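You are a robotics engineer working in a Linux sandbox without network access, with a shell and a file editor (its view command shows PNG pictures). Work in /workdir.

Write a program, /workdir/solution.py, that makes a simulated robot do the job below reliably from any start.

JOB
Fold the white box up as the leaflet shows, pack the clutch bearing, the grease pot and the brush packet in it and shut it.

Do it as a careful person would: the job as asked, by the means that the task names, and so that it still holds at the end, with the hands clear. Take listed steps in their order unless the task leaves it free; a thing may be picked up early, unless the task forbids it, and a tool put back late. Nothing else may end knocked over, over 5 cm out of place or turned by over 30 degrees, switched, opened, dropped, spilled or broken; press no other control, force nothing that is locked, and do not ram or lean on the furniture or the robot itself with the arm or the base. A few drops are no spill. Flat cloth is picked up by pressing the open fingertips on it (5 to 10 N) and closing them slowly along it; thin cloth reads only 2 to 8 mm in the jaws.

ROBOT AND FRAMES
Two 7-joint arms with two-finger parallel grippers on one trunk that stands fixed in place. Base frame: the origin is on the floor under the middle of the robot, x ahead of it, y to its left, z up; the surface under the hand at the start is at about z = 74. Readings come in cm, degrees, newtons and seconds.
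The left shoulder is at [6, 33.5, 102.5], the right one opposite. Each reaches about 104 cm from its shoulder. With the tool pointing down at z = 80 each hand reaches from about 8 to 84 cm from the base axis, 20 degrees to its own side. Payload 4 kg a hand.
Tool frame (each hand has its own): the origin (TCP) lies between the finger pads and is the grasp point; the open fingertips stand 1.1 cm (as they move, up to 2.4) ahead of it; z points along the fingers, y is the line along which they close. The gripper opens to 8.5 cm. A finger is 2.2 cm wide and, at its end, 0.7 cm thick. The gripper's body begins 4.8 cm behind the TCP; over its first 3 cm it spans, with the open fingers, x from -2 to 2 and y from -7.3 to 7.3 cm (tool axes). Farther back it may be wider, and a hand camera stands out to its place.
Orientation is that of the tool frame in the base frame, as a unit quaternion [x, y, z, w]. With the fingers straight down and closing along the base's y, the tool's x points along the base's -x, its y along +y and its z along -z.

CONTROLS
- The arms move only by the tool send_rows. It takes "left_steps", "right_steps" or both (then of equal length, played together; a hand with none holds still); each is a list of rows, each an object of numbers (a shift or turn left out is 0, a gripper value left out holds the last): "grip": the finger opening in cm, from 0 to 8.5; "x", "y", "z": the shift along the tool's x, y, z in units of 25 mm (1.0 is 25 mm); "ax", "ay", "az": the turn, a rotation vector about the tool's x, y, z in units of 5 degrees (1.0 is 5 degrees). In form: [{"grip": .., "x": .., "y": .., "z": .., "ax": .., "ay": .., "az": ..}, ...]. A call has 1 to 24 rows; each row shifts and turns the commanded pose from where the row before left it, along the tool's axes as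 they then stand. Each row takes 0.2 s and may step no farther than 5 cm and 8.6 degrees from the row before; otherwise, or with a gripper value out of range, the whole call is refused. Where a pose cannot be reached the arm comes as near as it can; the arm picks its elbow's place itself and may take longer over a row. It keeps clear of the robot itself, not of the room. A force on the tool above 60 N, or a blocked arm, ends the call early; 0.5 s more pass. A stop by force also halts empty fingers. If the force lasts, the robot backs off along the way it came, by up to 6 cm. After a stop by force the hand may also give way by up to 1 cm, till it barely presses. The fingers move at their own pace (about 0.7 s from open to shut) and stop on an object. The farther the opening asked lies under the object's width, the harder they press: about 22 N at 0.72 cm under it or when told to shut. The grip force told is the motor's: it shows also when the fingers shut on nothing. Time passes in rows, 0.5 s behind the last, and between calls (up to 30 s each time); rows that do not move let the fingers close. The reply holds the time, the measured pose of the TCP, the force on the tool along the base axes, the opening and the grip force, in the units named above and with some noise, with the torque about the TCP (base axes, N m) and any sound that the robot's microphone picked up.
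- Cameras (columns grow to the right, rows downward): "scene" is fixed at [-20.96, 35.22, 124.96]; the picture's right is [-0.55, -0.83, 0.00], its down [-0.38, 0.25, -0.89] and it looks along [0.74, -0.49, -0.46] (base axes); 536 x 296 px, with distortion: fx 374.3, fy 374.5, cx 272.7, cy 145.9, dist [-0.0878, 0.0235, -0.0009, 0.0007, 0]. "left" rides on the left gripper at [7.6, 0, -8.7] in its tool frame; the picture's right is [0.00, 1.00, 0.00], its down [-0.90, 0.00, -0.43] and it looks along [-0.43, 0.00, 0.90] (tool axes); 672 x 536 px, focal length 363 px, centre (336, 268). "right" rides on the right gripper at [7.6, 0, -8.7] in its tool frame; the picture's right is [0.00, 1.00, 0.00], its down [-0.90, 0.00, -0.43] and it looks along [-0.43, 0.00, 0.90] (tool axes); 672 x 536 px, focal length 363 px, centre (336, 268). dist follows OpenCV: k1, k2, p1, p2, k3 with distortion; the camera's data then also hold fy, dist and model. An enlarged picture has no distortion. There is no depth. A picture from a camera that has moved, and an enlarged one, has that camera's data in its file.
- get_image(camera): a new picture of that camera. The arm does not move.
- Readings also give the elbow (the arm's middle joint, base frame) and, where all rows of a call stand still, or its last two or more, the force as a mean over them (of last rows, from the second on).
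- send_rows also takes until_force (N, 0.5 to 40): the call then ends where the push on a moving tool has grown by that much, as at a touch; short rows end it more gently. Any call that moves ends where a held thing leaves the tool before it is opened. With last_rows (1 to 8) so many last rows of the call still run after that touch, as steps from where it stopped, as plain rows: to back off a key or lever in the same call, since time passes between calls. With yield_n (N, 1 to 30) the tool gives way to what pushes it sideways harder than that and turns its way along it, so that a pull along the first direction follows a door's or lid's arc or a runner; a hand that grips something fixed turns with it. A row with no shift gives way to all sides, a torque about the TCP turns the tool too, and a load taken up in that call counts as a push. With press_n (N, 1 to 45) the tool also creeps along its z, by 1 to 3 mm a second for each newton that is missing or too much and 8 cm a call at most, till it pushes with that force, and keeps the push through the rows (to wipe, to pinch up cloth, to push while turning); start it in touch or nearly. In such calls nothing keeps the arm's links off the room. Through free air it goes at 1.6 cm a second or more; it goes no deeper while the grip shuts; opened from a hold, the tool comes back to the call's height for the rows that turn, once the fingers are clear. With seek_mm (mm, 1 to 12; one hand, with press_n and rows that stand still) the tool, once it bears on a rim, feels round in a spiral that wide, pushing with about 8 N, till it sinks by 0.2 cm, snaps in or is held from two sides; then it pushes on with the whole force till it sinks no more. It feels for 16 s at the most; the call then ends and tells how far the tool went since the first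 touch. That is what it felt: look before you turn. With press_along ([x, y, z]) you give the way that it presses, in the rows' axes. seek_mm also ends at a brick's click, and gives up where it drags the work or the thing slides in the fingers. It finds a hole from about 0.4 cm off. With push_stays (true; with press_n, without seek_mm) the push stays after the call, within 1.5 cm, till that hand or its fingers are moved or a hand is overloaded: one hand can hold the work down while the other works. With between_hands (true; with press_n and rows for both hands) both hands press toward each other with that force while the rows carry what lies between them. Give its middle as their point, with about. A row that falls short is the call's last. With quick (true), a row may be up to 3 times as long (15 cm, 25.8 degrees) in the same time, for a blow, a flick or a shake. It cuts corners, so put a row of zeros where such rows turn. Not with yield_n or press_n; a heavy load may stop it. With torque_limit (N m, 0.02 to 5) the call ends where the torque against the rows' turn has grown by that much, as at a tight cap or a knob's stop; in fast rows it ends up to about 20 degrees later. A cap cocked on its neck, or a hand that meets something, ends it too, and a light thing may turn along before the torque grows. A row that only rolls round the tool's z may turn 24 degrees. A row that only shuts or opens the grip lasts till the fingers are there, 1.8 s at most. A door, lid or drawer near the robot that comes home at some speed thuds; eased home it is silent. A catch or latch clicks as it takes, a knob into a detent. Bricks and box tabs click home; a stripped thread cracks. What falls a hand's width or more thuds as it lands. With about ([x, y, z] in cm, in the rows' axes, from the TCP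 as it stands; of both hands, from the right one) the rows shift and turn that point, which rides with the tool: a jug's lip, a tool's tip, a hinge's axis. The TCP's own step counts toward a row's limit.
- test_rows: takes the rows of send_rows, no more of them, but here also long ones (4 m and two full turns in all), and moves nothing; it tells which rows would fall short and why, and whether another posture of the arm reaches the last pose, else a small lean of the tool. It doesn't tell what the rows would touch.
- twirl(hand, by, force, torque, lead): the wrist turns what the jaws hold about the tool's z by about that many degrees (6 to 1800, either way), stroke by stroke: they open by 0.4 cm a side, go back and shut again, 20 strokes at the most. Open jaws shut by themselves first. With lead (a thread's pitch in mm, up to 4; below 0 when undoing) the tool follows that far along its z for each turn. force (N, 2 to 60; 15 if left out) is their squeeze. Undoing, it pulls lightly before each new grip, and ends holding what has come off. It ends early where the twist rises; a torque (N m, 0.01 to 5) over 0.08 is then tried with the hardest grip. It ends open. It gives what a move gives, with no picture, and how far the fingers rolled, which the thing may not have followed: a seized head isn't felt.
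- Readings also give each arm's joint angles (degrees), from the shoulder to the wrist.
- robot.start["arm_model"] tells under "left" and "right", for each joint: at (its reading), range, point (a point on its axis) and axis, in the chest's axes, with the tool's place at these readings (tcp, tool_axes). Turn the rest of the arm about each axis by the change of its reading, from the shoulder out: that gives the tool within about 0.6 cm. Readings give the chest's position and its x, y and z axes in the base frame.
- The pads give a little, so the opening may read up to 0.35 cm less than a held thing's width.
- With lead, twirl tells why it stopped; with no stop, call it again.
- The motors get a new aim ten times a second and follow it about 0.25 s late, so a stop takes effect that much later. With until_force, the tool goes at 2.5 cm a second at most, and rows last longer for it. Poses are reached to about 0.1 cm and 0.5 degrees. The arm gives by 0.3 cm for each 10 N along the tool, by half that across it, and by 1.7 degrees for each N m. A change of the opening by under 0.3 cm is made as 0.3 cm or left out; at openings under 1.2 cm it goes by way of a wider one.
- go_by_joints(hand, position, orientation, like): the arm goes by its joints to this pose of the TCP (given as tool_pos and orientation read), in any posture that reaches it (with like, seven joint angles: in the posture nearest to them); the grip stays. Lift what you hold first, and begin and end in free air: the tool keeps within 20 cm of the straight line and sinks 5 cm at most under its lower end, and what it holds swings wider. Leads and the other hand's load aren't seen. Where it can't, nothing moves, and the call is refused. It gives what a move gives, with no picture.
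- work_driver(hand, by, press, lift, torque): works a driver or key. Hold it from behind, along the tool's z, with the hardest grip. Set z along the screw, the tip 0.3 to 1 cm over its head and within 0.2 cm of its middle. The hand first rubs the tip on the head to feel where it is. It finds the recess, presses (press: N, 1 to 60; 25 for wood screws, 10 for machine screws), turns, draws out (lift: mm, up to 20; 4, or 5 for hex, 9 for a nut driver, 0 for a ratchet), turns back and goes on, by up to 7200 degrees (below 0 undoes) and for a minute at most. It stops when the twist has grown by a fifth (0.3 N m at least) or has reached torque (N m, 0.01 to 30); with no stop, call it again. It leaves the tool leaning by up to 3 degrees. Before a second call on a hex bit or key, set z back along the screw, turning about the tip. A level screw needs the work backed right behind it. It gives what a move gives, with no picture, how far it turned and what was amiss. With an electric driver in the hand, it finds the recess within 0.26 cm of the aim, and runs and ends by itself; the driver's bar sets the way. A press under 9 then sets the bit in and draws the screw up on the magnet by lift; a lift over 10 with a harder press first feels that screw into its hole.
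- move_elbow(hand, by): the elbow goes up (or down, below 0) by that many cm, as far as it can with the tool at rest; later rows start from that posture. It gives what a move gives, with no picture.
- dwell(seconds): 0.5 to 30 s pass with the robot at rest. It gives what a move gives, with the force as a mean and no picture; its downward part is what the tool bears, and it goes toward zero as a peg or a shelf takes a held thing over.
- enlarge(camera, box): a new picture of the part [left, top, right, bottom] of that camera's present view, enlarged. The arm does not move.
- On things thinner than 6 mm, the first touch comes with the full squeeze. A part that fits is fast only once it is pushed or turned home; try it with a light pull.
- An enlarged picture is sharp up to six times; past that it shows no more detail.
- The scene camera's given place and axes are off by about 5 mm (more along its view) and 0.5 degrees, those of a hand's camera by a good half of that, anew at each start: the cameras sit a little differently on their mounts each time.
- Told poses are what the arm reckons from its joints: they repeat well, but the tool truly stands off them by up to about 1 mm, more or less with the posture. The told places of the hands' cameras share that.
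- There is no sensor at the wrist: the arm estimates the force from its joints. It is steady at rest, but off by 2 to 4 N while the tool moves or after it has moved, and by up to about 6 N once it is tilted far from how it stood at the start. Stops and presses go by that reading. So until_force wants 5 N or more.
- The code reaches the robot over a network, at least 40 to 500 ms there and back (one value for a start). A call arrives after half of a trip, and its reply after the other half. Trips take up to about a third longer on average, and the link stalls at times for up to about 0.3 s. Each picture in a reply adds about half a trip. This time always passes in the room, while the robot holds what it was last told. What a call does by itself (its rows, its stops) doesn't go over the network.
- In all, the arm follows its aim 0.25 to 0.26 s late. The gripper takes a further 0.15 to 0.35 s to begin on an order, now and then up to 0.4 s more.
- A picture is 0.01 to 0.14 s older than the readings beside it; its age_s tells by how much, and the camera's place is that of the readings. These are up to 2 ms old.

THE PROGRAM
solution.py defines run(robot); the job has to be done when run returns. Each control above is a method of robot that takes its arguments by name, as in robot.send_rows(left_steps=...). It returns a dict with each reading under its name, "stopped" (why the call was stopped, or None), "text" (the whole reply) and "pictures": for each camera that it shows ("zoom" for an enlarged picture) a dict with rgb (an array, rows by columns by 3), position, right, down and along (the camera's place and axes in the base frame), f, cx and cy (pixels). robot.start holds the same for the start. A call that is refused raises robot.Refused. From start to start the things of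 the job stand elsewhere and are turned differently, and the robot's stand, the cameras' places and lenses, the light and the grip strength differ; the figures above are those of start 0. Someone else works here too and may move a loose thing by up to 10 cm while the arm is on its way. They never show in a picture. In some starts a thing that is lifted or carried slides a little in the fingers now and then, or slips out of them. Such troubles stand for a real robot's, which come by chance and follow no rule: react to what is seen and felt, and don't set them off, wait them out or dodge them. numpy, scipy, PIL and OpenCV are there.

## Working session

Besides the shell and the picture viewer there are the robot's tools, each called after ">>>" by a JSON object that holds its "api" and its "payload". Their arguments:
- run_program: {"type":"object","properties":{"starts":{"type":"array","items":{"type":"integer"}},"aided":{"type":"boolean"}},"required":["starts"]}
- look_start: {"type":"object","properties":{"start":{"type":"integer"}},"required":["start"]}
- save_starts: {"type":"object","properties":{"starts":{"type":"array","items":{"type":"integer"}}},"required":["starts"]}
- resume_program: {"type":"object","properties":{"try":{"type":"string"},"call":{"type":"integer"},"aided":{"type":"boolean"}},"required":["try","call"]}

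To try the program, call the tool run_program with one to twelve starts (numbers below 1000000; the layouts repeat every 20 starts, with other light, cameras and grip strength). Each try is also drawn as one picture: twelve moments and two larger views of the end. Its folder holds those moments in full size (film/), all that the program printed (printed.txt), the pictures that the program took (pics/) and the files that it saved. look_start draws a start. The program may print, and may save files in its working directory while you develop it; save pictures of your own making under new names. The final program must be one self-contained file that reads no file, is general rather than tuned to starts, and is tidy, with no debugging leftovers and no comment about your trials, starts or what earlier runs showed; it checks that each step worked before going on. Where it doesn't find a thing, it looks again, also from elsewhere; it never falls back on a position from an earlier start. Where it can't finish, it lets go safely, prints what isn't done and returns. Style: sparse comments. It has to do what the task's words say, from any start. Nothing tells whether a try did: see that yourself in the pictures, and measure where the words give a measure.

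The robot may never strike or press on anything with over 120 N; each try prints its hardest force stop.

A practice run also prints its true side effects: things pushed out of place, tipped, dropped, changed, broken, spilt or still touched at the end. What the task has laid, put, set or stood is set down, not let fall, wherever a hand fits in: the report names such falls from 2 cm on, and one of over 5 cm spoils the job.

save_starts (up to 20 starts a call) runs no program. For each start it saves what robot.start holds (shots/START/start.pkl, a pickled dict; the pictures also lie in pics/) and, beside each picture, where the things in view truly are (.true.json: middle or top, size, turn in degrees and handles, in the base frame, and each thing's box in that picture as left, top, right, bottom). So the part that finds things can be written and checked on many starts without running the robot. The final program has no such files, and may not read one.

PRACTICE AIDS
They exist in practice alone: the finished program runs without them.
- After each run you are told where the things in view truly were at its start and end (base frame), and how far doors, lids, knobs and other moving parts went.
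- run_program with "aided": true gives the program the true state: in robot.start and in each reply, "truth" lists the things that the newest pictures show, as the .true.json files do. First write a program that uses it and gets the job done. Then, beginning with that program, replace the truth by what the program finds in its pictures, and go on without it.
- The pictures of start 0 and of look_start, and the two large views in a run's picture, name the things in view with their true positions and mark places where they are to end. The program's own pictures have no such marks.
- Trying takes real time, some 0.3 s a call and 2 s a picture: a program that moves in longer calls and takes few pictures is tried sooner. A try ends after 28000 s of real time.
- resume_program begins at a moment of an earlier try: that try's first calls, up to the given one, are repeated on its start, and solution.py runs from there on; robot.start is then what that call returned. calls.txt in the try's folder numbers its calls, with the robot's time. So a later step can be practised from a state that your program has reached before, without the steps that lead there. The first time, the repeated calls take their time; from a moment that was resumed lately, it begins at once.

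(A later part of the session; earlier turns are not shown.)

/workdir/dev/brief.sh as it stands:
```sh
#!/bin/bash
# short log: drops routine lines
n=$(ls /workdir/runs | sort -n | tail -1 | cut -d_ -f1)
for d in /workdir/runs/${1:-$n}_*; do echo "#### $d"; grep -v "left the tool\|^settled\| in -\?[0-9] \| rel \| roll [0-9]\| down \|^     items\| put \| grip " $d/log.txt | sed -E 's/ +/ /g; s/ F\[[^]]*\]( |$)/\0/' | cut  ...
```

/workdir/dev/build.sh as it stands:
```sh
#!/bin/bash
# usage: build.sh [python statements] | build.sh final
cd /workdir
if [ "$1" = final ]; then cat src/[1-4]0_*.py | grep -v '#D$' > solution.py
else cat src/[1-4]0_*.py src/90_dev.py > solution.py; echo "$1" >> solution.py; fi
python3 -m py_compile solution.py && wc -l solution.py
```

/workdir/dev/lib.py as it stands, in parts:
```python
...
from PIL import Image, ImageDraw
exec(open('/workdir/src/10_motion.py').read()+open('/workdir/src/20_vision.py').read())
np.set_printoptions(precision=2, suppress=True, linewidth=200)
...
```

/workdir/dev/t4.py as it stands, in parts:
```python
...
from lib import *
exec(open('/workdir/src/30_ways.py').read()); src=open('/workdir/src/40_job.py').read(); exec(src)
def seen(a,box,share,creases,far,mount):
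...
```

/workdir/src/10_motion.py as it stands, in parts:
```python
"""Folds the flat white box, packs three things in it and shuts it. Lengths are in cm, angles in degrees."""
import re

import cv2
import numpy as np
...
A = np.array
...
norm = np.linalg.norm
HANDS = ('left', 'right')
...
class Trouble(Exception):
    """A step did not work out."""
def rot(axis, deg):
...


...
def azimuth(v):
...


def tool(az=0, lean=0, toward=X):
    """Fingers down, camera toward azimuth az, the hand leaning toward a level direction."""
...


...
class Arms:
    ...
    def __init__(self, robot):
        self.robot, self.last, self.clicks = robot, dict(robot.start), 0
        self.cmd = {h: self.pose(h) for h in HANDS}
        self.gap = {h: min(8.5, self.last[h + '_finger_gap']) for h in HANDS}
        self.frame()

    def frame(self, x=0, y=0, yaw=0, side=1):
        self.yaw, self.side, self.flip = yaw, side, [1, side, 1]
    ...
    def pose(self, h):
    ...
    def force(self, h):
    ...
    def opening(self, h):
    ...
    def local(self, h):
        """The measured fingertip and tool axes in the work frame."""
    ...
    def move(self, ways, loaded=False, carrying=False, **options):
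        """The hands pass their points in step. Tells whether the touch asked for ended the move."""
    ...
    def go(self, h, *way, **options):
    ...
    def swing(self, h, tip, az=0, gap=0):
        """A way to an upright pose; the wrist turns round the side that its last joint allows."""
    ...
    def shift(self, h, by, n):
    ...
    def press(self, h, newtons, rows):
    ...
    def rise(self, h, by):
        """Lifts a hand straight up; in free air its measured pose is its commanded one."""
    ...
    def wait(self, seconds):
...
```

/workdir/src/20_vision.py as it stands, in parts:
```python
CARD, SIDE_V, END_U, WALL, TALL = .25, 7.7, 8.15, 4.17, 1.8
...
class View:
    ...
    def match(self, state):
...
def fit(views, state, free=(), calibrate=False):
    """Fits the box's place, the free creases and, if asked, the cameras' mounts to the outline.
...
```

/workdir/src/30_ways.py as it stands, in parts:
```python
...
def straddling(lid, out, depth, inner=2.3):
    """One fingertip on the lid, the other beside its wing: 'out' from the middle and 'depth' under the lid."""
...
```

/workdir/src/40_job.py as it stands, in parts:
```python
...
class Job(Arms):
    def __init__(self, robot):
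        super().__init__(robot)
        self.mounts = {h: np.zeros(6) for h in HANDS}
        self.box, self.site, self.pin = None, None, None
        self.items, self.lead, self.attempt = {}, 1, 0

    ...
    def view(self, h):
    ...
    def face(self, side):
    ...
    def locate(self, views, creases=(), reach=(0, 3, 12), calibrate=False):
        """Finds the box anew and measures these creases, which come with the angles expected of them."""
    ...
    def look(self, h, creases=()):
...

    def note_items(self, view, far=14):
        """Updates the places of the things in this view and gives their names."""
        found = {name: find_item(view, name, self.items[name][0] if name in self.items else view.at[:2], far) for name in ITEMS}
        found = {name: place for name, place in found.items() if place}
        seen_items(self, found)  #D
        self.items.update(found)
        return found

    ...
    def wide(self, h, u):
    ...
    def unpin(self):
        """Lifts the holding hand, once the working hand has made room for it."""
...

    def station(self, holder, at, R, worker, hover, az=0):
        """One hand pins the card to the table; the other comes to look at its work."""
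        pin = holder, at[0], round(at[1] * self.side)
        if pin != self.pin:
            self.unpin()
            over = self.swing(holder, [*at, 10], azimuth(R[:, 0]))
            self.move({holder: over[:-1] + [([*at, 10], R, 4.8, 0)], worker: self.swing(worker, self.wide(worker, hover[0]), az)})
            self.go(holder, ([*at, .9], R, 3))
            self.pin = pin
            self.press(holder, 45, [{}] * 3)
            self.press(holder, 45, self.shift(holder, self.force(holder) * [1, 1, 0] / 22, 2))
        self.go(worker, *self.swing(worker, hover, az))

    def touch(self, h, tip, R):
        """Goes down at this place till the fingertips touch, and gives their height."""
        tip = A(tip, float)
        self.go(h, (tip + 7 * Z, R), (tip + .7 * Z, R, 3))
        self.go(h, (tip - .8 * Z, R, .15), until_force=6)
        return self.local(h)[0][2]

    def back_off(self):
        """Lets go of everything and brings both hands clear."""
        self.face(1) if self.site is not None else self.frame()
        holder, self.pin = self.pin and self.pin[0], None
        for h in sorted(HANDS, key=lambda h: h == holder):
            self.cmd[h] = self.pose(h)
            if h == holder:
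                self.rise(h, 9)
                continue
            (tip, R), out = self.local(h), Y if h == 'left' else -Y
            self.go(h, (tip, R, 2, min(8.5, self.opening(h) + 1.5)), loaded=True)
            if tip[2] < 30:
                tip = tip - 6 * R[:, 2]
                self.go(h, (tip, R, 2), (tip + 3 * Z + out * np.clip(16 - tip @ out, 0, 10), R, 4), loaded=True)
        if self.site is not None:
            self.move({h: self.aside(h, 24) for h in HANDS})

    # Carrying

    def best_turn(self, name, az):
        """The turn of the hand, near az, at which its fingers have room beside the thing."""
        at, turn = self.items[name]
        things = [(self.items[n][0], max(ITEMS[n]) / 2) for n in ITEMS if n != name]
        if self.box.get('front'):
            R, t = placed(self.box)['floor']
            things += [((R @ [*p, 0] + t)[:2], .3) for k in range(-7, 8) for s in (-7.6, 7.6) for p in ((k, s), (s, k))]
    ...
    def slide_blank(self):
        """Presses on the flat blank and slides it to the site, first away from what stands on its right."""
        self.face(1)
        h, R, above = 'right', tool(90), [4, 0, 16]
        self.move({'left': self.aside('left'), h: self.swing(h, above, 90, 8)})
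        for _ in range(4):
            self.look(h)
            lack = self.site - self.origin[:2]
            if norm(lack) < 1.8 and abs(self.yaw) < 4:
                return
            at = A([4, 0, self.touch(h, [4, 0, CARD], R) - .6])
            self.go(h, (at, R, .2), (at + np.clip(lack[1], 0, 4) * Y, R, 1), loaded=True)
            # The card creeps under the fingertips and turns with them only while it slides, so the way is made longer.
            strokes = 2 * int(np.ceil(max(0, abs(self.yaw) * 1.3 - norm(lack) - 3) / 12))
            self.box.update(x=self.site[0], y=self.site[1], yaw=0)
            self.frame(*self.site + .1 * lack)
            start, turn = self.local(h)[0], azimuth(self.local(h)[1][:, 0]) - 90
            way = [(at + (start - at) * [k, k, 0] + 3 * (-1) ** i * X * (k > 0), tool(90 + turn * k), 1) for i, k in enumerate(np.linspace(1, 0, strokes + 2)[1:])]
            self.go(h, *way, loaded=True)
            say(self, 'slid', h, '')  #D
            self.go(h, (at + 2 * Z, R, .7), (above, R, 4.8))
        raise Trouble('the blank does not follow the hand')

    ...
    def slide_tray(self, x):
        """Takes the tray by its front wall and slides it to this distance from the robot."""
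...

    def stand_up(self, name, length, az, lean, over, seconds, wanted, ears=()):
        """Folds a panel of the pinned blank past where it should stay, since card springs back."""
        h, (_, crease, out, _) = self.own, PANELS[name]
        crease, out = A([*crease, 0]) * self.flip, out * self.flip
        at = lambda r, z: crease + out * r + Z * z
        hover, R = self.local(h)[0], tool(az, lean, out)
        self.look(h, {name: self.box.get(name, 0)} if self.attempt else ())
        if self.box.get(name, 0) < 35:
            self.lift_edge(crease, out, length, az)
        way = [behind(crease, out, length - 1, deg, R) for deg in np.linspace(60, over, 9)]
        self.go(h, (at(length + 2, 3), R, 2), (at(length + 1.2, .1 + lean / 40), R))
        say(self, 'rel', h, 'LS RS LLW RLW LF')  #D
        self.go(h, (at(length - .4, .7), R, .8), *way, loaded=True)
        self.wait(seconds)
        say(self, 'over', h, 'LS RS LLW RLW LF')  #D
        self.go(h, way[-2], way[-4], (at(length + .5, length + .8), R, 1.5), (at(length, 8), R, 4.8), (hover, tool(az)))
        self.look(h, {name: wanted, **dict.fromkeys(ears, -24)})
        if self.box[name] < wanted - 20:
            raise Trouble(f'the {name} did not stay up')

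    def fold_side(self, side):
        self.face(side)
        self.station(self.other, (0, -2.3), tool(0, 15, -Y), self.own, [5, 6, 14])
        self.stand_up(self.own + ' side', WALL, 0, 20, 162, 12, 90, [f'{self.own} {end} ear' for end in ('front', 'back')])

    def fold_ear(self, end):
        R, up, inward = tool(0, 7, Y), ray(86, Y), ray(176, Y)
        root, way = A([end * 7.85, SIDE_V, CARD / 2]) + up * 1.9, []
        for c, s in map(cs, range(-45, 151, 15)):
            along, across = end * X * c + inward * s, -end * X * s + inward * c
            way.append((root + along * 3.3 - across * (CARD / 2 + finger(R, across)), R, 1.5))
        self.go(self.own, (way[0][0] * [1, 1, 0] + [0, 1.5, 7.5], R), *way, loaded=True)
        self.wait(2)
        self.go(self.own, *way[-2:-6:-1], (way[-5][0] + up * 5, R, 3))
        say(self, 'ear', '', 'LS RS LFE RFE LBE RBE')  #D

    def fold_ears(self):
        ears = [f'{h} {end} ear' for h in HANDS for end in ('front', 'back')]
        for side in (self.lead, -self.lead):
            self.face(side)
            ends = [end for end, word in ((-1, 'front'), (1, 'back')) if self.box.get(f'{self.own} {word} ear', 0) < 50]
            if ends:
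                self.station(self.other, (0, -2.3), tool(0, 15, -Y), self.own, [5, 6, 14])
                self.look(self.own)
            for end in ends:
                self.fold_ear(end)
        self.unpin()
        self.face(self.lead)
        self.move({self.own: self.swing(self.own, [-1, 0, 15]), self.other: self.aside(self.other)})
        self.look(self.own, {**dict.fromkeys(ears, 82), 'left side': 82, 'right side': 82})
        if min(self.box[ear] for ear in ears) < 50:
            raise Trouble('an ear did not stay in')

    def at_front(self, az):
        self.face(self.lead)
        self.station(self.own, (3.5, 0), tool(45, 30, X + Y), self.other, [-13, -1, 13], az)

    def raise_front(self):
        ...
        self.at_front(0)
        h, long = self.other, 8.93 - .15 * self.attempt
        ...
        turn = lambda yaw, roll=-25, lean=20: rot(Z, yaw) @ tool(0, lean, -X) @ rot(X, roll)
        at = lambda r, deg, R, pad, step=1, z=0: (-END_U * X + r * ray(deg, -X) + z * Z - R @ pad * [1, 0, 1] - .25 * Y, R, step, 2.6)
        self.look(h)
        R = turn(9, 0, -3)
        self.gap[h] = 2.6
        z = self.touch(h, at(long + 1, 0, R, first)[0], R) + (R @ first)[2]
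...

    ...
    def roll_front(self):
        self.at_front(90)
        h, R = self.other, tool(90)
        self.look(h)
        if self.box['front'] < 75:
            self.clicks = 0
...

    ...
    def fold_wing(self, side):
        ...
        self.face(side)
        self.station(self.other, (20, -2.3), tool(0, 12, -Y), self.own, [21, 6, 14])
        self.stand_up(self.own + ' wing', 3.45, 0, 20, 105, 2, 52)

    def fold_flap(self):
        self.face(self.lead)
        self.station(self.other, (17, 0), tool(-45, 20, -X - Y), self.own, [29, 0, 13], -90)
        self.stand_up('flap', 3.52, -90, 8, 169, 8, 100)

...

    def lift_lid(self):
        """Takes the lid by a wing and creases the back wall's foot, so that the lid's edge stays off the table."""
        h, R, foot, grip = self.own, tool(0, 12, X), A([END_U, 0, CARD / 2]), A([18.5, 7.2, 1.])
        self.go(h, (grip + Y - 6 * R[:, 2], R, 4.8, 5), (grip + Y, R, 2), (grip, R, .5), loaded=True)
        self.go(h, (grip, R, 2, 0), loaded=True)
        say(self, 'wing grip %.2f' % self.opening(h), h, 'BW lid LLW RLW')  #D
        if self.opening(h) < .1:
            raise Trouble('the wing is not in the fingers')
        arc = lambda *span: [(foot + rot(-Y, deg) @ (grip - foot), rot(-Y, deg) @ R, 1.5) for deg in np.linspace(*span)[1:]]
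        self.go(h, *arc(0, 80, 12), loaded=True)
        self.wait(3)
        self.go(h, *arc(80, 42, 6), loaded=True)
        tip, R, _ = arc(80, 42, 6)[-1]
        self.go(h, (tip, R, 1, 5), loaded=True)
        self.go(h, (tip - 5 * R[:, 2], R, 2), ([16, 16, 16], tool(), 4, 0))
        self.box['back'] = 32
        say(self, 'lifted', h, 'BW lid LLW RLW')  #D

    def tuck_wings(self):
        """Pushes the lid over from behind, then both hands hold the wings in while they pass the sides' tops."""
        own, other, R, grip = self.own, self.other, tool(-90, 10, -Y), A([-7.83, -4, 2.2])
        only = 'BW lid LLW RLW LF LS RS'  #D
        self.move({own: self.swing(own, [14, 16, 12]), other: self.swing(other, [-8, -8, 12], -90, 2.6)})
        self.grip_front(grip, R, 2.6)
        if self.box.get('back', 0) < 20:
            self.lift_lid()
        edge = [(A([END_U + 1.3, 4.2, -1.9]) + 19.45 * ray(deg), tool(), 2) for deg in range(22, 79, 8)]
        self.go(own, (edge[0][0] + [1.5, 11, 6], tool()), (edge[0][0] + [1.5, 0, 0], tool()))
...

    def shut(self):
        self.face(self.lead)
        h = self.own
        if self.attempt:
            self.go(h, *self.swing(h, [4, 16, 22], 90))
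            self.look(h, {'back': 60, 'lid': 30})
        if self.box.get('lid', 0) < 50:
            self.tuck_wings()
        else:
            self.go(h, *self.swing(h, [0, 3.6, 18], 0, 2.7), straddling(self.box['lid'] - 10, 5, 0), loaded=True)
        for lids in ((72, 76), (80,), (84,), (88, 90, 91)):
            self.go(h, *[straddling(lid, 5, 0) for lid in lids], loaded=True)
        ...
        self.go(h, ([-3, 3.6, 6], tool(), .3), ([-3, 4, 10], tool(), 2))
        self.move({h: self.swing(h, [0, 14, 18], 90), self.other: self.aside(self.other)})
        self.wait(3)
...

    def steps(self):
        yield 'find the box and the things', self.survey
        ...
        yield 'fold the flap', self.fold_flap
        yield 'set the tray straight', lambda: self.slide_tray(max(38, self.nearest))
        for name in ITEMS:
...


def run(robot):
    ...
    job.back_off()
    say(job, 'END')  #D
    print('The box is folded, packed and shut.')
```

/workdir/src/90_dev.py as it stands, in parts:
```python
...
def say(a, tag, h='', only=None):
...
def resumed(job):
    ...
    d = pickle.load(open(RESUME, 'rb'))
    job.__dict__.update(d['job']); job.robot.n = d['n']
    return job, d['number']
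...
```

```bash
cd /workdir && python3 - <<'EOF'
p='src/40_job.py'; s=open(p).read()
s=s.replace("    def at_front(self, az):\n        self.face(self.lead)","    def at_front(self, az):\n        self.face(-self.lead)")
open(p,'w').write(s)
p='src/10_motion.py'; s=open(p).read()
s=s.replace("""            self.cmd = {h: self.pose(h) for h in HANDS}
        return self.last['stopped']""","""            self.cmd = {h: self.pose(h) for h in HANDS}
        elif 'out of reach' in self.last['text']:
            self.cmd = {h: self.pose(h) for h in HANDS}
            return 'a pose is out of reach'
        return self.last['stopped']""")
open(p,'w').write(s)
EOF
dev/build.sh "RETRIES, STOP, RESUME = 1, 99, '/workdir/runs/045_start14/step06.pkl'"
```

```text
1063 solution.py
```

>>> {"api": "resume_program", "payload": {"try": "045_start14", "call": 109, "aided": true}}

```text
start 14: the program crashed; ended at 593 s after 196 calls; force stops 0; side effects: spares box front is still touched; spares box inner is still touched; picture: runs/047_start14/film.png
truly, at the start (base frame, cm): white box middle [46.1, 0.1, 74.1], turned -92.0 degrees; clutch bearing middle [38.1, 23.7, 74.9], turned -54.0 degrees; white box inside top [46.3, 0.1, 74.3], turned -92.0 degrees; grease pot middle [46.5, 22.3, 74.9], turned 89.0 degrees; brush packet middle [57.1, 21.8, 74.9], turned 11.0 degrees; white box right side middle [45.8, -9.7, 74.1], turned to 0.0 degrees (shut 90.0, open 0.0); white box right front ear middle [35.4, -9.4, 74.1], turned to -0.0 degrees (shut 90.0, open 0.0); red t-shirt middle [64.1, 52.9, 79.3], its own corners (two of the hem, then the upper outer ends) [[73.6, 50.2, 74.2], [68.7, 52.0, 74.1], [73.9, 61.1, 75.3], [71.9, 57.7, 74.4]], the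 middle of its top edge [61.6, 52.7, 83.3], 11% lying open; white box right back ear middle [56.0, -10.0, 74.1], turned to 0.0 degrees (shut 90.0, open 0.0); white box left side middle [46.4, 9.8, 74.1], turned to 0.0 degrees (shut 90.0, open 0.0); white box left back ear middle [56.6, 9.5, 74.1], turned to 0.0 degrees (shut 90.0, open 0.0); white box front wall middle [35.8, 0.4, 74.1], turned to -0.0 degrees (shut 90.0, open 0.0); white box wall top middle [33.4, 0.4, 74.1], turned to 0.0 degrees (shut 90.0, open 0.0); white box back wall middle [56.4, -0.2, 74.1], turned to -0.0 degrees (shut 90.0, open 0.0); white box left front ear middle [35.9, 10.1, 74.1], turned to -0.0 degrees (shut 90.0, open 0.0); white box inner wall middle [31.0, 0.5, 74.1], turned to 0.0 degrees (shut 90.0, open 0.0)
truly, at the end (base frame, cm): white box middle [37.9, 12.0, 74.2], turned -90.0 degrees; clutch bearing middle [41.1, 11.9, 75.2], turned -54.0 degrees; white box inside top [38.1, 12.0, 74.3], turned -90.0 degrees; grease pot middle [35.8, 15.4, 75.2], turned 101.0 degrees; brush packet middle [35.6, 8.8, 75.2], turned -90.0 degrees; white box right front ear middle [30.1, 7.0, 76.3], turned to 89.5 degrees (shut 90.0, open 0.0); white box wall top middle [30.1, 12.0, 78.4], turned to 82.1 degrees (shut 90.0, open 0.0); white box inner wall middle [30.4, 12.0, 76.4], turned to 98.5 degrees (shut 90.0, open 0.0); white box front wall middle [29.8, 12.0, 76.3], turned to 89.6 degrees (shut 90.0, open 0.0); white box right side middle [37.9, 4.4, 76.3], turned to 89.9 degrees (shut 90.0, open 0.0); white box left back ear middle [46.2, 17.4, 76.3], turned to 80.3 degrees (shut 90.0, open 0.0); white box left side middle [37.9, 19.7, 76.3], turned to 88.7 degrees (shut 90.0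, open 0.0); white box back wall middle [48.1, 12.0, 74.8], turned to 17.1 degrees (shut 90.0, open 0.0); white box left lid wing middle [57.5, 20.1, 78.7], turned to 54.5 degrees (shut 90.0, open 0.0); white box right back ear middle [46.0, 6.7, 76.2], turned to 83.3 degrees (shut 90.0, open 0.0); white box lid middle [57.5, 12.0, 77.4], turned to -2.1 degrees (shut 90.0, open 0.0)
truly, parts that move: white box right side turns from 90 (shut) to 0 (open) degrees: 0 at the start, 0 to 90.2 on the way, 89.9 at the end; white box right front ear turns from 90 (shut) to 0 (open) degrees: -0 at the start, -0 to 91.4 on the way, 89.5 at the end; white box right back ear turns from 90 (shut) to 0 (open) degrees: 0 at the start, 0 to 83.3 on the way, 83.3 at the end; white box left side turns from 90 (shut) to 0 (open) degrees: 0 at the start, 0 to 90.2 on the way, 88.7 at the end; white box left back ear turns from 90 (shut) to 0 (open) degrees: 0 at the start, 0 to 87.6 on the way, 80.3 at the end; white box front wall turns from 90 (shut) to 0 (open) degrees: -0 at the start, -0 to 89.9 on the way, 89.6 at the end; white box wall top turns from 90 (shut) to 0 (open) degrees: 0 at the start, 0 to 97.9 on the way, 82.1 at the end; white box back wall turns from 90 (shut) to 0 (open) degrees: -0 at the start, -0.2 to 69.3 on the way, 17.1 at the end
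Trying to fold a wing: the right wing did not stay up.
Trying to pack the grease pot: stopped in row 1 (left hand): the held thing left the tool.
Trying to shut the lid: a pose is out of reach.
Traceback (most recent call last):
  File "solution.py", line 1000, in run
    step()
    ~~~~^^
  File "solution.py", line 957, in shut
    self.tuck_wings()
    ~~~~~~~~~~~~~~~^^
  File "solution.py", line 925, in tuck_wings
    self.lift_lid()
    ~~~~~~~~~~~~~^^
  File "solution.py", line 909, in lift_lid
    self.go(h, *arc(0, 80, 12), loaded=True)
    ~~~~~~~^^^^^^^^^^^^^^^^^^^^^^^^^^^^^^^^^
  File "solution.py", line 153, in go
    return self.move({h: way}, **options)
           ~~~~~~~~~^^^^^^^^^^^^^^^^^^^^^
  File "solution.py", line 138, in move
    raise Trouble(why.split(';')[0])
<run_path>.Trouble: a pose is out of reach

During handling of the above exception, another exception occurred:

Traceback (most recent call last):
  File "solution.py", line 1006, in run
    job.back_off()
    ~~~~~~~~~~~~^^
  File "solution.py", line 579, in back_off
    self.go(h, (tip, R, 2), (tip + 3 * Z + out * np.clip(16 - tip @ out, 0, 10), R, 4), loaded=True)
    ~~~~~~~^^^^^^^^^^^^^^^^^^^^^^^^^^^^^^^^^^^^^^^^^^^^^^^^^^^^^^^^^^^^^^^^^^^^^^^^^^^^^^^^^^^^^^^^^
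  File "solution.py", line 153, in go
    return self.move({h: way}, **options)
           ~~~~~~~~~^^^^^^^^^^^^^^^^^^^^^
  File "solution.py", line 138, in move
    raise Trouble(why.split(';')[0])
<run_path>.Trouble: a pose is out of reach
```

```bash
cd /workdir && dev/brief.sh
```

```text
#### /workdir/runs/047_start14
== 6 raise the front wall, call 109, t 236
244 see#115 [-0.06 -0.02 -0.15] sh 0.96 
251 in L[-18.2 -0.3 0.2] F[-10 0 1] box[0.2 -0.0]0
254 duck L[-17.6 -0.1 1.3] F[-7 2 1] FW=7 IW=7 WT=8 box[0.4 -0.1]0
258 up L[-9.4 -0.3 7.4] F[-2 -1 0] FW=87 IW=5 WT=6 box[0.4 -0.1]0
260 see#122 [-0.13 0.08 -0.2 ] sh 0.90 FW 43/41 
== 7 roll the front wall over, call 122, t 260
264 see#124 [-0.07 0.12 -0.24] sh 0.82 
276 creased L[-8.0 -0.0 3.8] F[2 -2 4] FW=82 IW=11 LFE=89 LS=90 RFE=90 RS=90 WT=95 box[0.1 0.0]0
291 drag 0.93 L[-7.7 -0.0 1.5] F[0 -4 19] FW=90 IW=109 LFE=90 LS=90 RFE=90 RS=90 WT=72 box[0.2 0.0]0
292 drag 0.93 L[-7.7 -0.0 1.5] F[-1 -5 25] FW=90 IW=108 LFE=90 LS=90 RFE=90 RS=90 WT=72 box[0.2 0.0]0
293 drag 0.93 L[-7.7 -0.0 1.5] F[-2 -5 32] FW=90 IW=105 LFE=90 LS=90 RFE=90 RS=90 WT=75 box[0.2 0.0]0
297 see#140 [-0.04 0.04 0.12] sh 0.80 FW 89/90 
301 seat L[-7.7 -0.0 8.0] F[1 -1 -0] FW=89 IW=98 WT=81 box[0.0 0.0]-0 heard: click, click
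== 8 bring the lid within reach, call 141, t 301
318 see#150 [-0.03 0.01 0. ] sh 0.57 
== 9 fold a wing, call 150, t 318
328 see#156 [-0. -0.01 0.03] sh 0.86 
336 in 3.00 R[20.1 10.9 0.0] F[-6 26 7] box[0.1 -0.0]-0
341 arc R[20.0 9.2 2.6] F[-0 1 0] LS=90 RLW=9 RS=90 box[0.2 -0.0]-0
349 over R[20.0 7.4 2.6] F[-1 2 -2] LS=90 RLW=7 RS=90 box[0.2 -0.0]-0
352 see#167 [-0.04 0.01 0.3 ] sh 0.82 RLW 8/7 
352 TROUBLE the right wing did not stay up L[20.0 -2.4 0.2] F[-8 -6 45] R[20.7 6.2 13.9] F[1 1 0] IW=98 LBE=80 LFE=90 LS=90 RBE=83 RLW=7 RS=90 WT=81 box[0.0 0.0]-0
369 see#177 [0.01 0.03 0.32] sh 0.89 RLW 0/7 
377 in 1.99 R[19.9 11.6 0.1] F[-7 23 9] box[0.1 -0.1]-0
382 arc R[20.0 9.3 2.8] F[-1 1 0] LS=90 RLW=20 RS=90 box[0.1 -0.1]-0
390 over R[20.0 7.5 2.8] F[-1 6 3] LS=90 RLW=94 RS=90 box[0.1 -0.1]-0
392 see#188 [-0.05 -0.06 0.43] sh 0.90 RLW 51/51 
== 10 fold a wing, call 188, t 392
404 see#196 [-0.07 -0.02 0.62] sh 0.87 
412 in 3.00 L[20.1 11.0 -0.0] F[-1 25 4] box[0.1 0.0]-1
416 arc L[20.0 9.2 2.5] F[-0 -0 -1] LLW=16 LS=90 RLW=51 RS=90 box[0.1 0.0]-1
424 over L[20.1 7.6 2.8] F[-0 5 1] LLW=93 LS=90 RLW=51 RS=90 box[0.1 0.0]0
427 see#207 [-0.11 0.01 -0.46] sh 0.84 LLW 51/50 
== 11 fold the flap, call 207, t 427
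439 see#215 [ 0.05 -0.01 0.31] sh 0.90 
447 in 3.00 L[31.2 0.0 0.9] F[24 -1 2] box[-0.1 0.0]-0
451 arc L[29.5 0.0 2.7] F[-0 0 -1] LLW=50 LS=90 LF=24 RLW=51 RS=90 box[-0.1 0.0]-0
466 over L[25.3 -0.0 0.8] F[2 1 2] LLW=50 LS=90 LF=167 RLW=51 RS=90 box[-0.1 0.0]-0
469 see#226 [ 0.13 -0.03 0.5 ] sh 0.77 LF 100/100 
== 12 set the tray straight, call 226, t 469
484 see#235 [-0.12 -0.05 -0.12] sh 0.77 
== 13 pack the clutch bearing, call 235, t 484
507 see#249 [-0.06 0.12 -0.25] sh 0.87 
== 14 pack the grease pot, call 249, t 507
556 see#283 [-0.04 0.08 -0.21] sh 0.81 
== 15 pack the brush packet, call 283, t 556
578 see#297 [-0.06 0.11 -0.25] sh 0.87 
== 16 shut the lid, call 297, t 578
 note#303 left hand out of reach, approached as far as the arm can: row 13 (row 13: the arm would meet the other arm; short by 0.7 cm and 6.0 degrees)
 ! stopped a pose is out of reach
591 TROUBLE a pose is out of reach L[9.8 7.1 10.6] F[3 1 2] R[-7.9 -3.9 2.2] F[-4 -1 -0] BW=69 FW=90 IW=98 LBE=88 LFE=90 LLW=103 lid=6 LF=100 RFE=90 RS=90 WT=82 box[-0.1 
 note#305 left hand out of reach, approached as far as the arm can: row 1 (row 1: the arm would meet the robot's body; short by 0.7 cm and 0.0 degrees)
 ! stopped a pose is out of reach
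```

```bash
cd /workdir && grep -A14 "== 14 " runs/047_start14/log.txt | cut -c1-220; sed -n '250,284p' runs/047_start14/calls.txt | tr '\n' ';'
```

```text
== 14 pack the grease pot, call 249, t 507
     items#252 pot[0.03 0.18] packet[0.09 0.15]
517 grip grease pot 3.95 L[53.9 37.8 0.5] F[-0 0 0]  box[38.0 12.0]0
  ! stopped stopped in row 1 (left hand): the held thing left the tool; the commanded pose is now the measured one
521 TROUBLE stopped in row 1 (left hand): the held thing left the tool L[13.1 13.0 3.4] F[0 -1 -1] R[-5.9 -22.1 14.0] F[0 -1 1] IW=97 LBE=80 LFE=90 LLW=50 LS=90 LF=100 RBE=83 RFE=90 RLW=51 RS=90 box[0.1 -0.1]0
     items#266 packet[0.03 0.15]
     items#268 packet[0.03 0.03]
     items#270 pot[-0.11  0.08] packet[-0.03  0.03]
     items#272 pot[0.04 0.35]
544 grip grease pot 3.92 L[51.1 25.1 0.5] F[1 0 -1]  box[38.0 12.0]0
554 put grease pot z 0.79 L[-2.0 3.6 7.9] F[0 1 -2]  box[0.1 -0.1]0
556   see#283  [-0.04  0.08 -0.21] sh 0.81  
     items#283 bearing[0.   0.13] pot[-0.08  0.38]
== 15 pack the brush packet, call 283, t 556
     items#286 packet[-0.03  0.21]
250 508.9 s send_rows;251 511.6 s send_rows;252 511.7 s get_image;253 513.3 s send_rows;254 516.1 s send_rows;255 517.4 s send_rows;256 518.4 s send_rows;257 520.4 s send_rows;258 521.0 s send_rows;259 522.5 s send_rows;260 524.1 s send_rows;261 525.3 s send_rows;262 527.0 s send_rows;263 529.8 s send_rows;264 531.0 s send_rows;265 533.8 s send_rows;266 533.9 s get_image;267 535.4 s send_rows;268 535.5 s get_image;269 536.8 s send_rows;270 536.9 s get_image;271 538.6 s send_rows;272 538.7 s get_image;273 539.5 s send_rows;274 542.3 s send_rows;275 543.6 s send_rows;276 544.6 s send_rows;277 545.4 s send_rows;278 548.0 s send_rows;279 551.7 s send_rows;280 553.0 s send_rows;281 554.4 s send_rows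;282 556.1 s send_rows;283 556.2 s get_image;284 557.5 s send_rows;
```

```bash
cd /workdir && python3 - <<'EOF'
p='src/10_motion.py'; s=open(p).read()
s=s.replace("import re\n","import re\nfrom contextlib import suppress\n")
open(p,'w').write(s)
p='src/40_job.py'; s=open(p).read()
def cut(a,b,new=''):
    global s
    i=s.index(a); j=s.index(b,i); s=s[:i]+new+s[j:]
def rep(a,b):
    global s
    assert a in s, a
    s=s.replace(a,b)
rep("    def note_items(self",'''    def overview(self):
        """Both hands look at the box from its two sides."""
        self.face(1)
        self.move({h: self.swing(h, [2, 16 * s, 20], 90 * s) for h, s in zip(HANDS, (1, -1))})
        views = [self.view(h) for h in HANDS]
        lids = [dict(back=back, lid=lid) for back in range(0, 91, 10) for lid in range(0, back + 1, 10)]
        for _ in range(2 if 'back' in self.box else 0):
            self.box.update(max(lids, key=lambda lid: sum(v.match({**self.box, **lid}) for v in views)))
            self.box = fit(views, self.box)[0]
        self.locate(views)
        return views

    def note_items(self''')
cut("    def station(self","    def touch(self",'''    def station(self, holder, at, R, worker, hover, az=0, creases=()):
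        """One hand pins the card to the table; the other comes and looks at its work."""
        pin = holder, at[0], round(at[1] * self.side)
        if pin != self.pin:
            self.unpin()
            over = self.swing(holder, [*at, 10], azimuth(R[:, 0]))
            self.move({holder: over[:-1] + [([*at, 10], R, 4.8, 0)], worker: self.swing(worker, self.wide(worker, hover[0]), az)})
            self.go(holder, ([*at, .9], R, 3))
            self.pin = pin
            self.press(holder, 45, [{}] * 3)
            self.press(holder, 45, self.shift(holder, self.force(holder) * [1, 1, 0] / 22, 2))
        self.go(worker, *self.swing(worker, hover, az))
        self.look(worker, creases)
        if norm(self.local(holder)[0][:2] - at) > 1.8:
            raise Trouble('the box has moved under the holding hand')

''')
cut("    def back_off(self):","    # Carrying",'''    def back_off(self):
        """Lets go of everything, a held thing on the table, and draws both hands back and apart."""
        self.frame(0, self.box['y'] if self.box else 0)
        holder, self.pin = self.pin and self.pin[0], None
        for h in sorted(HANDS, key=lambda h: h == holder):
            self.cmd[h], out = self.pose(h), Y if h == 'left' else -Y
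            tip, R = self.local(h)
            with suppress(Trouble, self.robot.Refused):
                if h == holder:
                    self.rise(h, 9)
                elif tip[2] < 19:
                    if self.opening(h) > max(3, self.gap[h] + .3):
                        self.go(h, ([*tip[:2], .3], R, .3), until_force=7, loaded=True)
                    self.go(h, (self.local(h)[0], R, 2, min(8.5, self.opening(h) + 1.5)), loaded=True)
                    self.go(h, (self.local(h)[0] - 6 * R[:, 2], R, 2), loaded=True)
            with suppress(Trouble, self.robot.Refused):
                tip, R = self.local(h)
                self.go(h, (tip + max(0, min(5, 22 - tip[2])) * Z + out * np.clip(14 - tip @ out, 0, 10) * self.sited, R, 4), loaded=True)

''')
rep("self.items, self.lead, self.attempt = {}, 1, 0","self.items, self.lead, self.attempt, self.sited = {}, 1, 0, False")
rep("""            if norm(lack) < 1.8 and abs(self.yaw) < 4:
                return""","""            self.sited = norm(lack) < 1.8 and abs(self.yaw) < 4
            if self.sited:
                return""")
rep("    def stand_up(self, name, length, az, lean, over, seconds, wanted, ears=()):\n        \"\"\"Folds a panel of the pinned blank past where it should stay, since card springs back.\"\"\"\n",
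    "    def stand_up(self, name, length, az, lean, over, seconds, wanted, ears=()):\n        \"\"\"Folds a panel of the pinned blank past where it should stay, since card springs back.\"\"\"\n")
rep("        self.look(h, {name: self.box.get(name, 0)} if self.attempt else ())\n","")
rep("(at(length + 1.2, .1 + lean / 40), R))","(at(length + 1.2, .1 + lean / 55), R))")
rep("(at(length - .4, .7), R, .8)","(at(length - .4, .6), R, .8)")
cut("    def fold_side(self","    def fold_ear(self",'''    def at_side(self, side, creases=()):
        self.face(side)
        self.station(self.other, (0, -2.3), tool(0, 15, -Y), self.own, [5, 6, 14], 0, creases)

    def doubt(self, *names):
        """The creases to be measured before a step is tried again."""
        return {name: self.box.get(name, 0) for name in names if self.attempt}

    def fold_side(self, side):
        h = HANDS[side < 0]
        self.at_side(side, self.doubt(h + ' side'))
        self.stand_up(h + ' side', WALL, 0, 20, 162, 12, 90, [h + ' front ear', h + ' back ear'])

''')
cut("            self.face(side)\n            ends =","            for end in ends",'''            ends = [end for end, word in ((-1, 'front'), (1, 'back')) if self.box.get(f'{HANDS[side < 0]} {word} ear', 0) < 50]
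            if ends:
                self.at_side(side)
''')
rep("self.other, [-13, -1, 13], az)","self.other, [-13, -1, 13], az, self.doubt('front'))")
rep("R @ pad * [1, 0, 1] - .25 * Y, R, step, 2.6)\n        self.look(h)\n","R @ pad * [1, 0, 1] - .25 * Y, R, step, 2.6)\n        if self.box.get('front', 0) > 25:\n            return\n")
rep("        h, R = self.other, tool(90)\n        self.look(h)\n","        h, R = self.other, tool(90)\n")
rep("self.own, [21, 6, 14])","self.own, [21, 6, 14], 0, self.doubt(self.own + ' wing'))")
rep("self.own, [29, 0, 13], -90)","self.own, [29, 0, 13], -90, self.doubt('flap'))")
cut("    def lift_lid(self):","    def tuck_wings",'''    def lift_lid(self):
        """Takes the lid by a wing and creases the back wall's foot, so that the lid's edge stays off the table.
        The hand turns less than the lid, or its wrist would come too near the robot."""
        h, R, foot, pad = self.own, tool(), A([END_U, 0, CARD / 2]), A([18.5, 7.2, 2.1])
        held = lambda deg, turn: (foot + rot(-Y, deg) @ (pad - foot) - 1.1 * rot(-Y, turn) @ Z, rot(-Y, turn) @ R, 1.5)
        grip = held(0, 0)[0]
        self.go(h, (grip + Y + 6 * Z, R, 4.8, 5), (grip + Y, R, 2), (grip, R, .5), loaded=True)
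        self.go(h, (grip, R, 2, 0), loaded=True)
        say(self, 'wing grip %.2f' % self.opening(h), h, 'BW lid LLW RLW')  #D
        if self.opening(h) < .1:
            raise Trouble('the wing is not in the fingers')
        self.go(h, *[held(deg, deg * .58) for deg in np.linspace(7, 77, 11)], loaded=True)
        self.wait(4)
        say(self, 'top %.2f' % self.opening(h), h, 'BW lid LLW RLW')  #D
        way = [held(deg, deg - 32) for deg in np.linspace(70, 42, 5)]
        self.go(h, *way, loaded=True)
        tip, R, _ = way[-1]
        self.go(h, (tip, R, 1, 5), loaded=True)
        self.go(h, (tip - 5 * R[:, 2], R, 2), ([16, 16, 16], tool(), 4, 0))
        self.box['back'] = 30
        say(self, 'lifted', h, 'BW lid LLW RLW')  #D

''')
rep("if self.box.get('back', 0) < 20:","if self.box['back'] < 25:")
rep("for deg in range(22, 79, 8)]","for deg in range(14, 79, 8)]")
cut("    def shut(self):","        for lids in",'''    def shut(self):
        self.face(self.lead)
        h = self.own
        self.box = {'back': 0, 'lid': 0, **self.box}
        if self.box['lid'] < 50:
            self.tuck_wings()
        else:
            self.go(h, *self.swing(h, [0, 3.6, 20], 0, 2.7), straddling(self.box['lid'] - 15, 5, 0), loaded=True)
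''')
cut("        self.move({h: self.swing(h, [0, 14, 18], 90), self.other","    def steps(self)",'''        self.go(h, (self.wide(h, 0), tool()))
        wings = dict.fromkeys(('left wing', 'right wing'), 88)
        self.box.update(wings)
        views = self.overview()
        self.locate(views, {'lid': self.box['lid'], **wings})
        if self.box['back'] < 85 or self.box['lid'] < 87 or min(self.box[wing] for wing in wings) < 72:
            raise Trouble('the lid did not stay flush with its wings inside')

''')
rep("self.slide_tray(max(38, self.nearest))","self.slide_tray(max(40, self.nearest))")
rep("""            try:
                step()""","""            try:
                if job.attempt and job.sited:
                    job.overview()
                step()""")
rep("    job.back_off()\n    say(job, 'END')","    say(job, 'END')")
open(p,'w').write(s)
p='src/90_dev.py'; s=open(p).read()
s=s.replace("job.__dict__.update(d['job']);","job.sited = d['number'] > 2; job.__dict__.update(d['job']);")
open(p,'w').write(s)
EOF
grep -n "def raise_front" -A12 src/40_job.py; grep -n "def fold_ears" -A18 src/40_job.py
dev/build.sh "RETRIES, STOP, RESUME = 2, 99, None"
```

```text
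360:    def raise_front(self):
361-        """One fingertip lifts the edge a little by friction; the other ducks under it and carries it up."""
362-        self.at_front(0)
363-        h, long = self.other, 8.93 - .15 * self.attempt
364-        first, second = A([1.1, 1.65, 0]), A([1.1, -1.65, -1.5])
365-        turn = lambda yaw, roll=-25, lean=20: rot(Z, yaw) @ tool(0, lean, -X) @ rot(X, roll)
366-        at = lambda r, deg, R, pad, step=1, z=0: (-END_U * X + r * ray(deg, -X) + z * Z - R @ pad * [1, 0, 1] - .25 * Y, R, step, 2.6)
367-        if self.box.get('front', 0) > 25:
368-            return
369-        R = turn(9, 0, -3)
370-        self.gap[h] = 2.6
371-        z = self.touch(h, at(long + 1, 0, R, first)[0], R) + (R @ first)[2]
372-        self.go(h, at(long - .9, 0, R, first, .4, z), loaded=True)
341:    def fold_ears(self):
342-        ears = [f'{h} {end} ear' for h in HANDS for end in ('front', 'back')]
343-        for side in (self.lead, -self.lead):
344-            ends = [end for end, word in ((-1, 'front'), (1, 'back')) if self.box.get(f'{HANDS[side < 0]} {word} ear', 0) < 50]
345-            if ends:
346-                self.at_side(side)
347-            for end in ends:
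348-                self.fold_ear(end)
349-        self.unpin()
350-        self.face(self.lead)
351-        self.move({self.own: self.swing(self.own, [-1, 0, 15]), self.other: self.aside(self.other)})
352-        self.look(self.own, {**dict.fromkeys(ears, 82), 'left side': 82, 'right side': 82})
353-        if min(self.box[ear] for ear in ears) < 50:
354-            raise Trouble('an ear did not stay in')
355-
356-    def at_front(self, az):
357-        self.face(-self.lead)
358-        self.station(self.own, (3.5, 0), tool(45, 30, X + Y), self.other, [-13, -1, 13], az, self.doubt('front'))
359-
1091 solution.py
```

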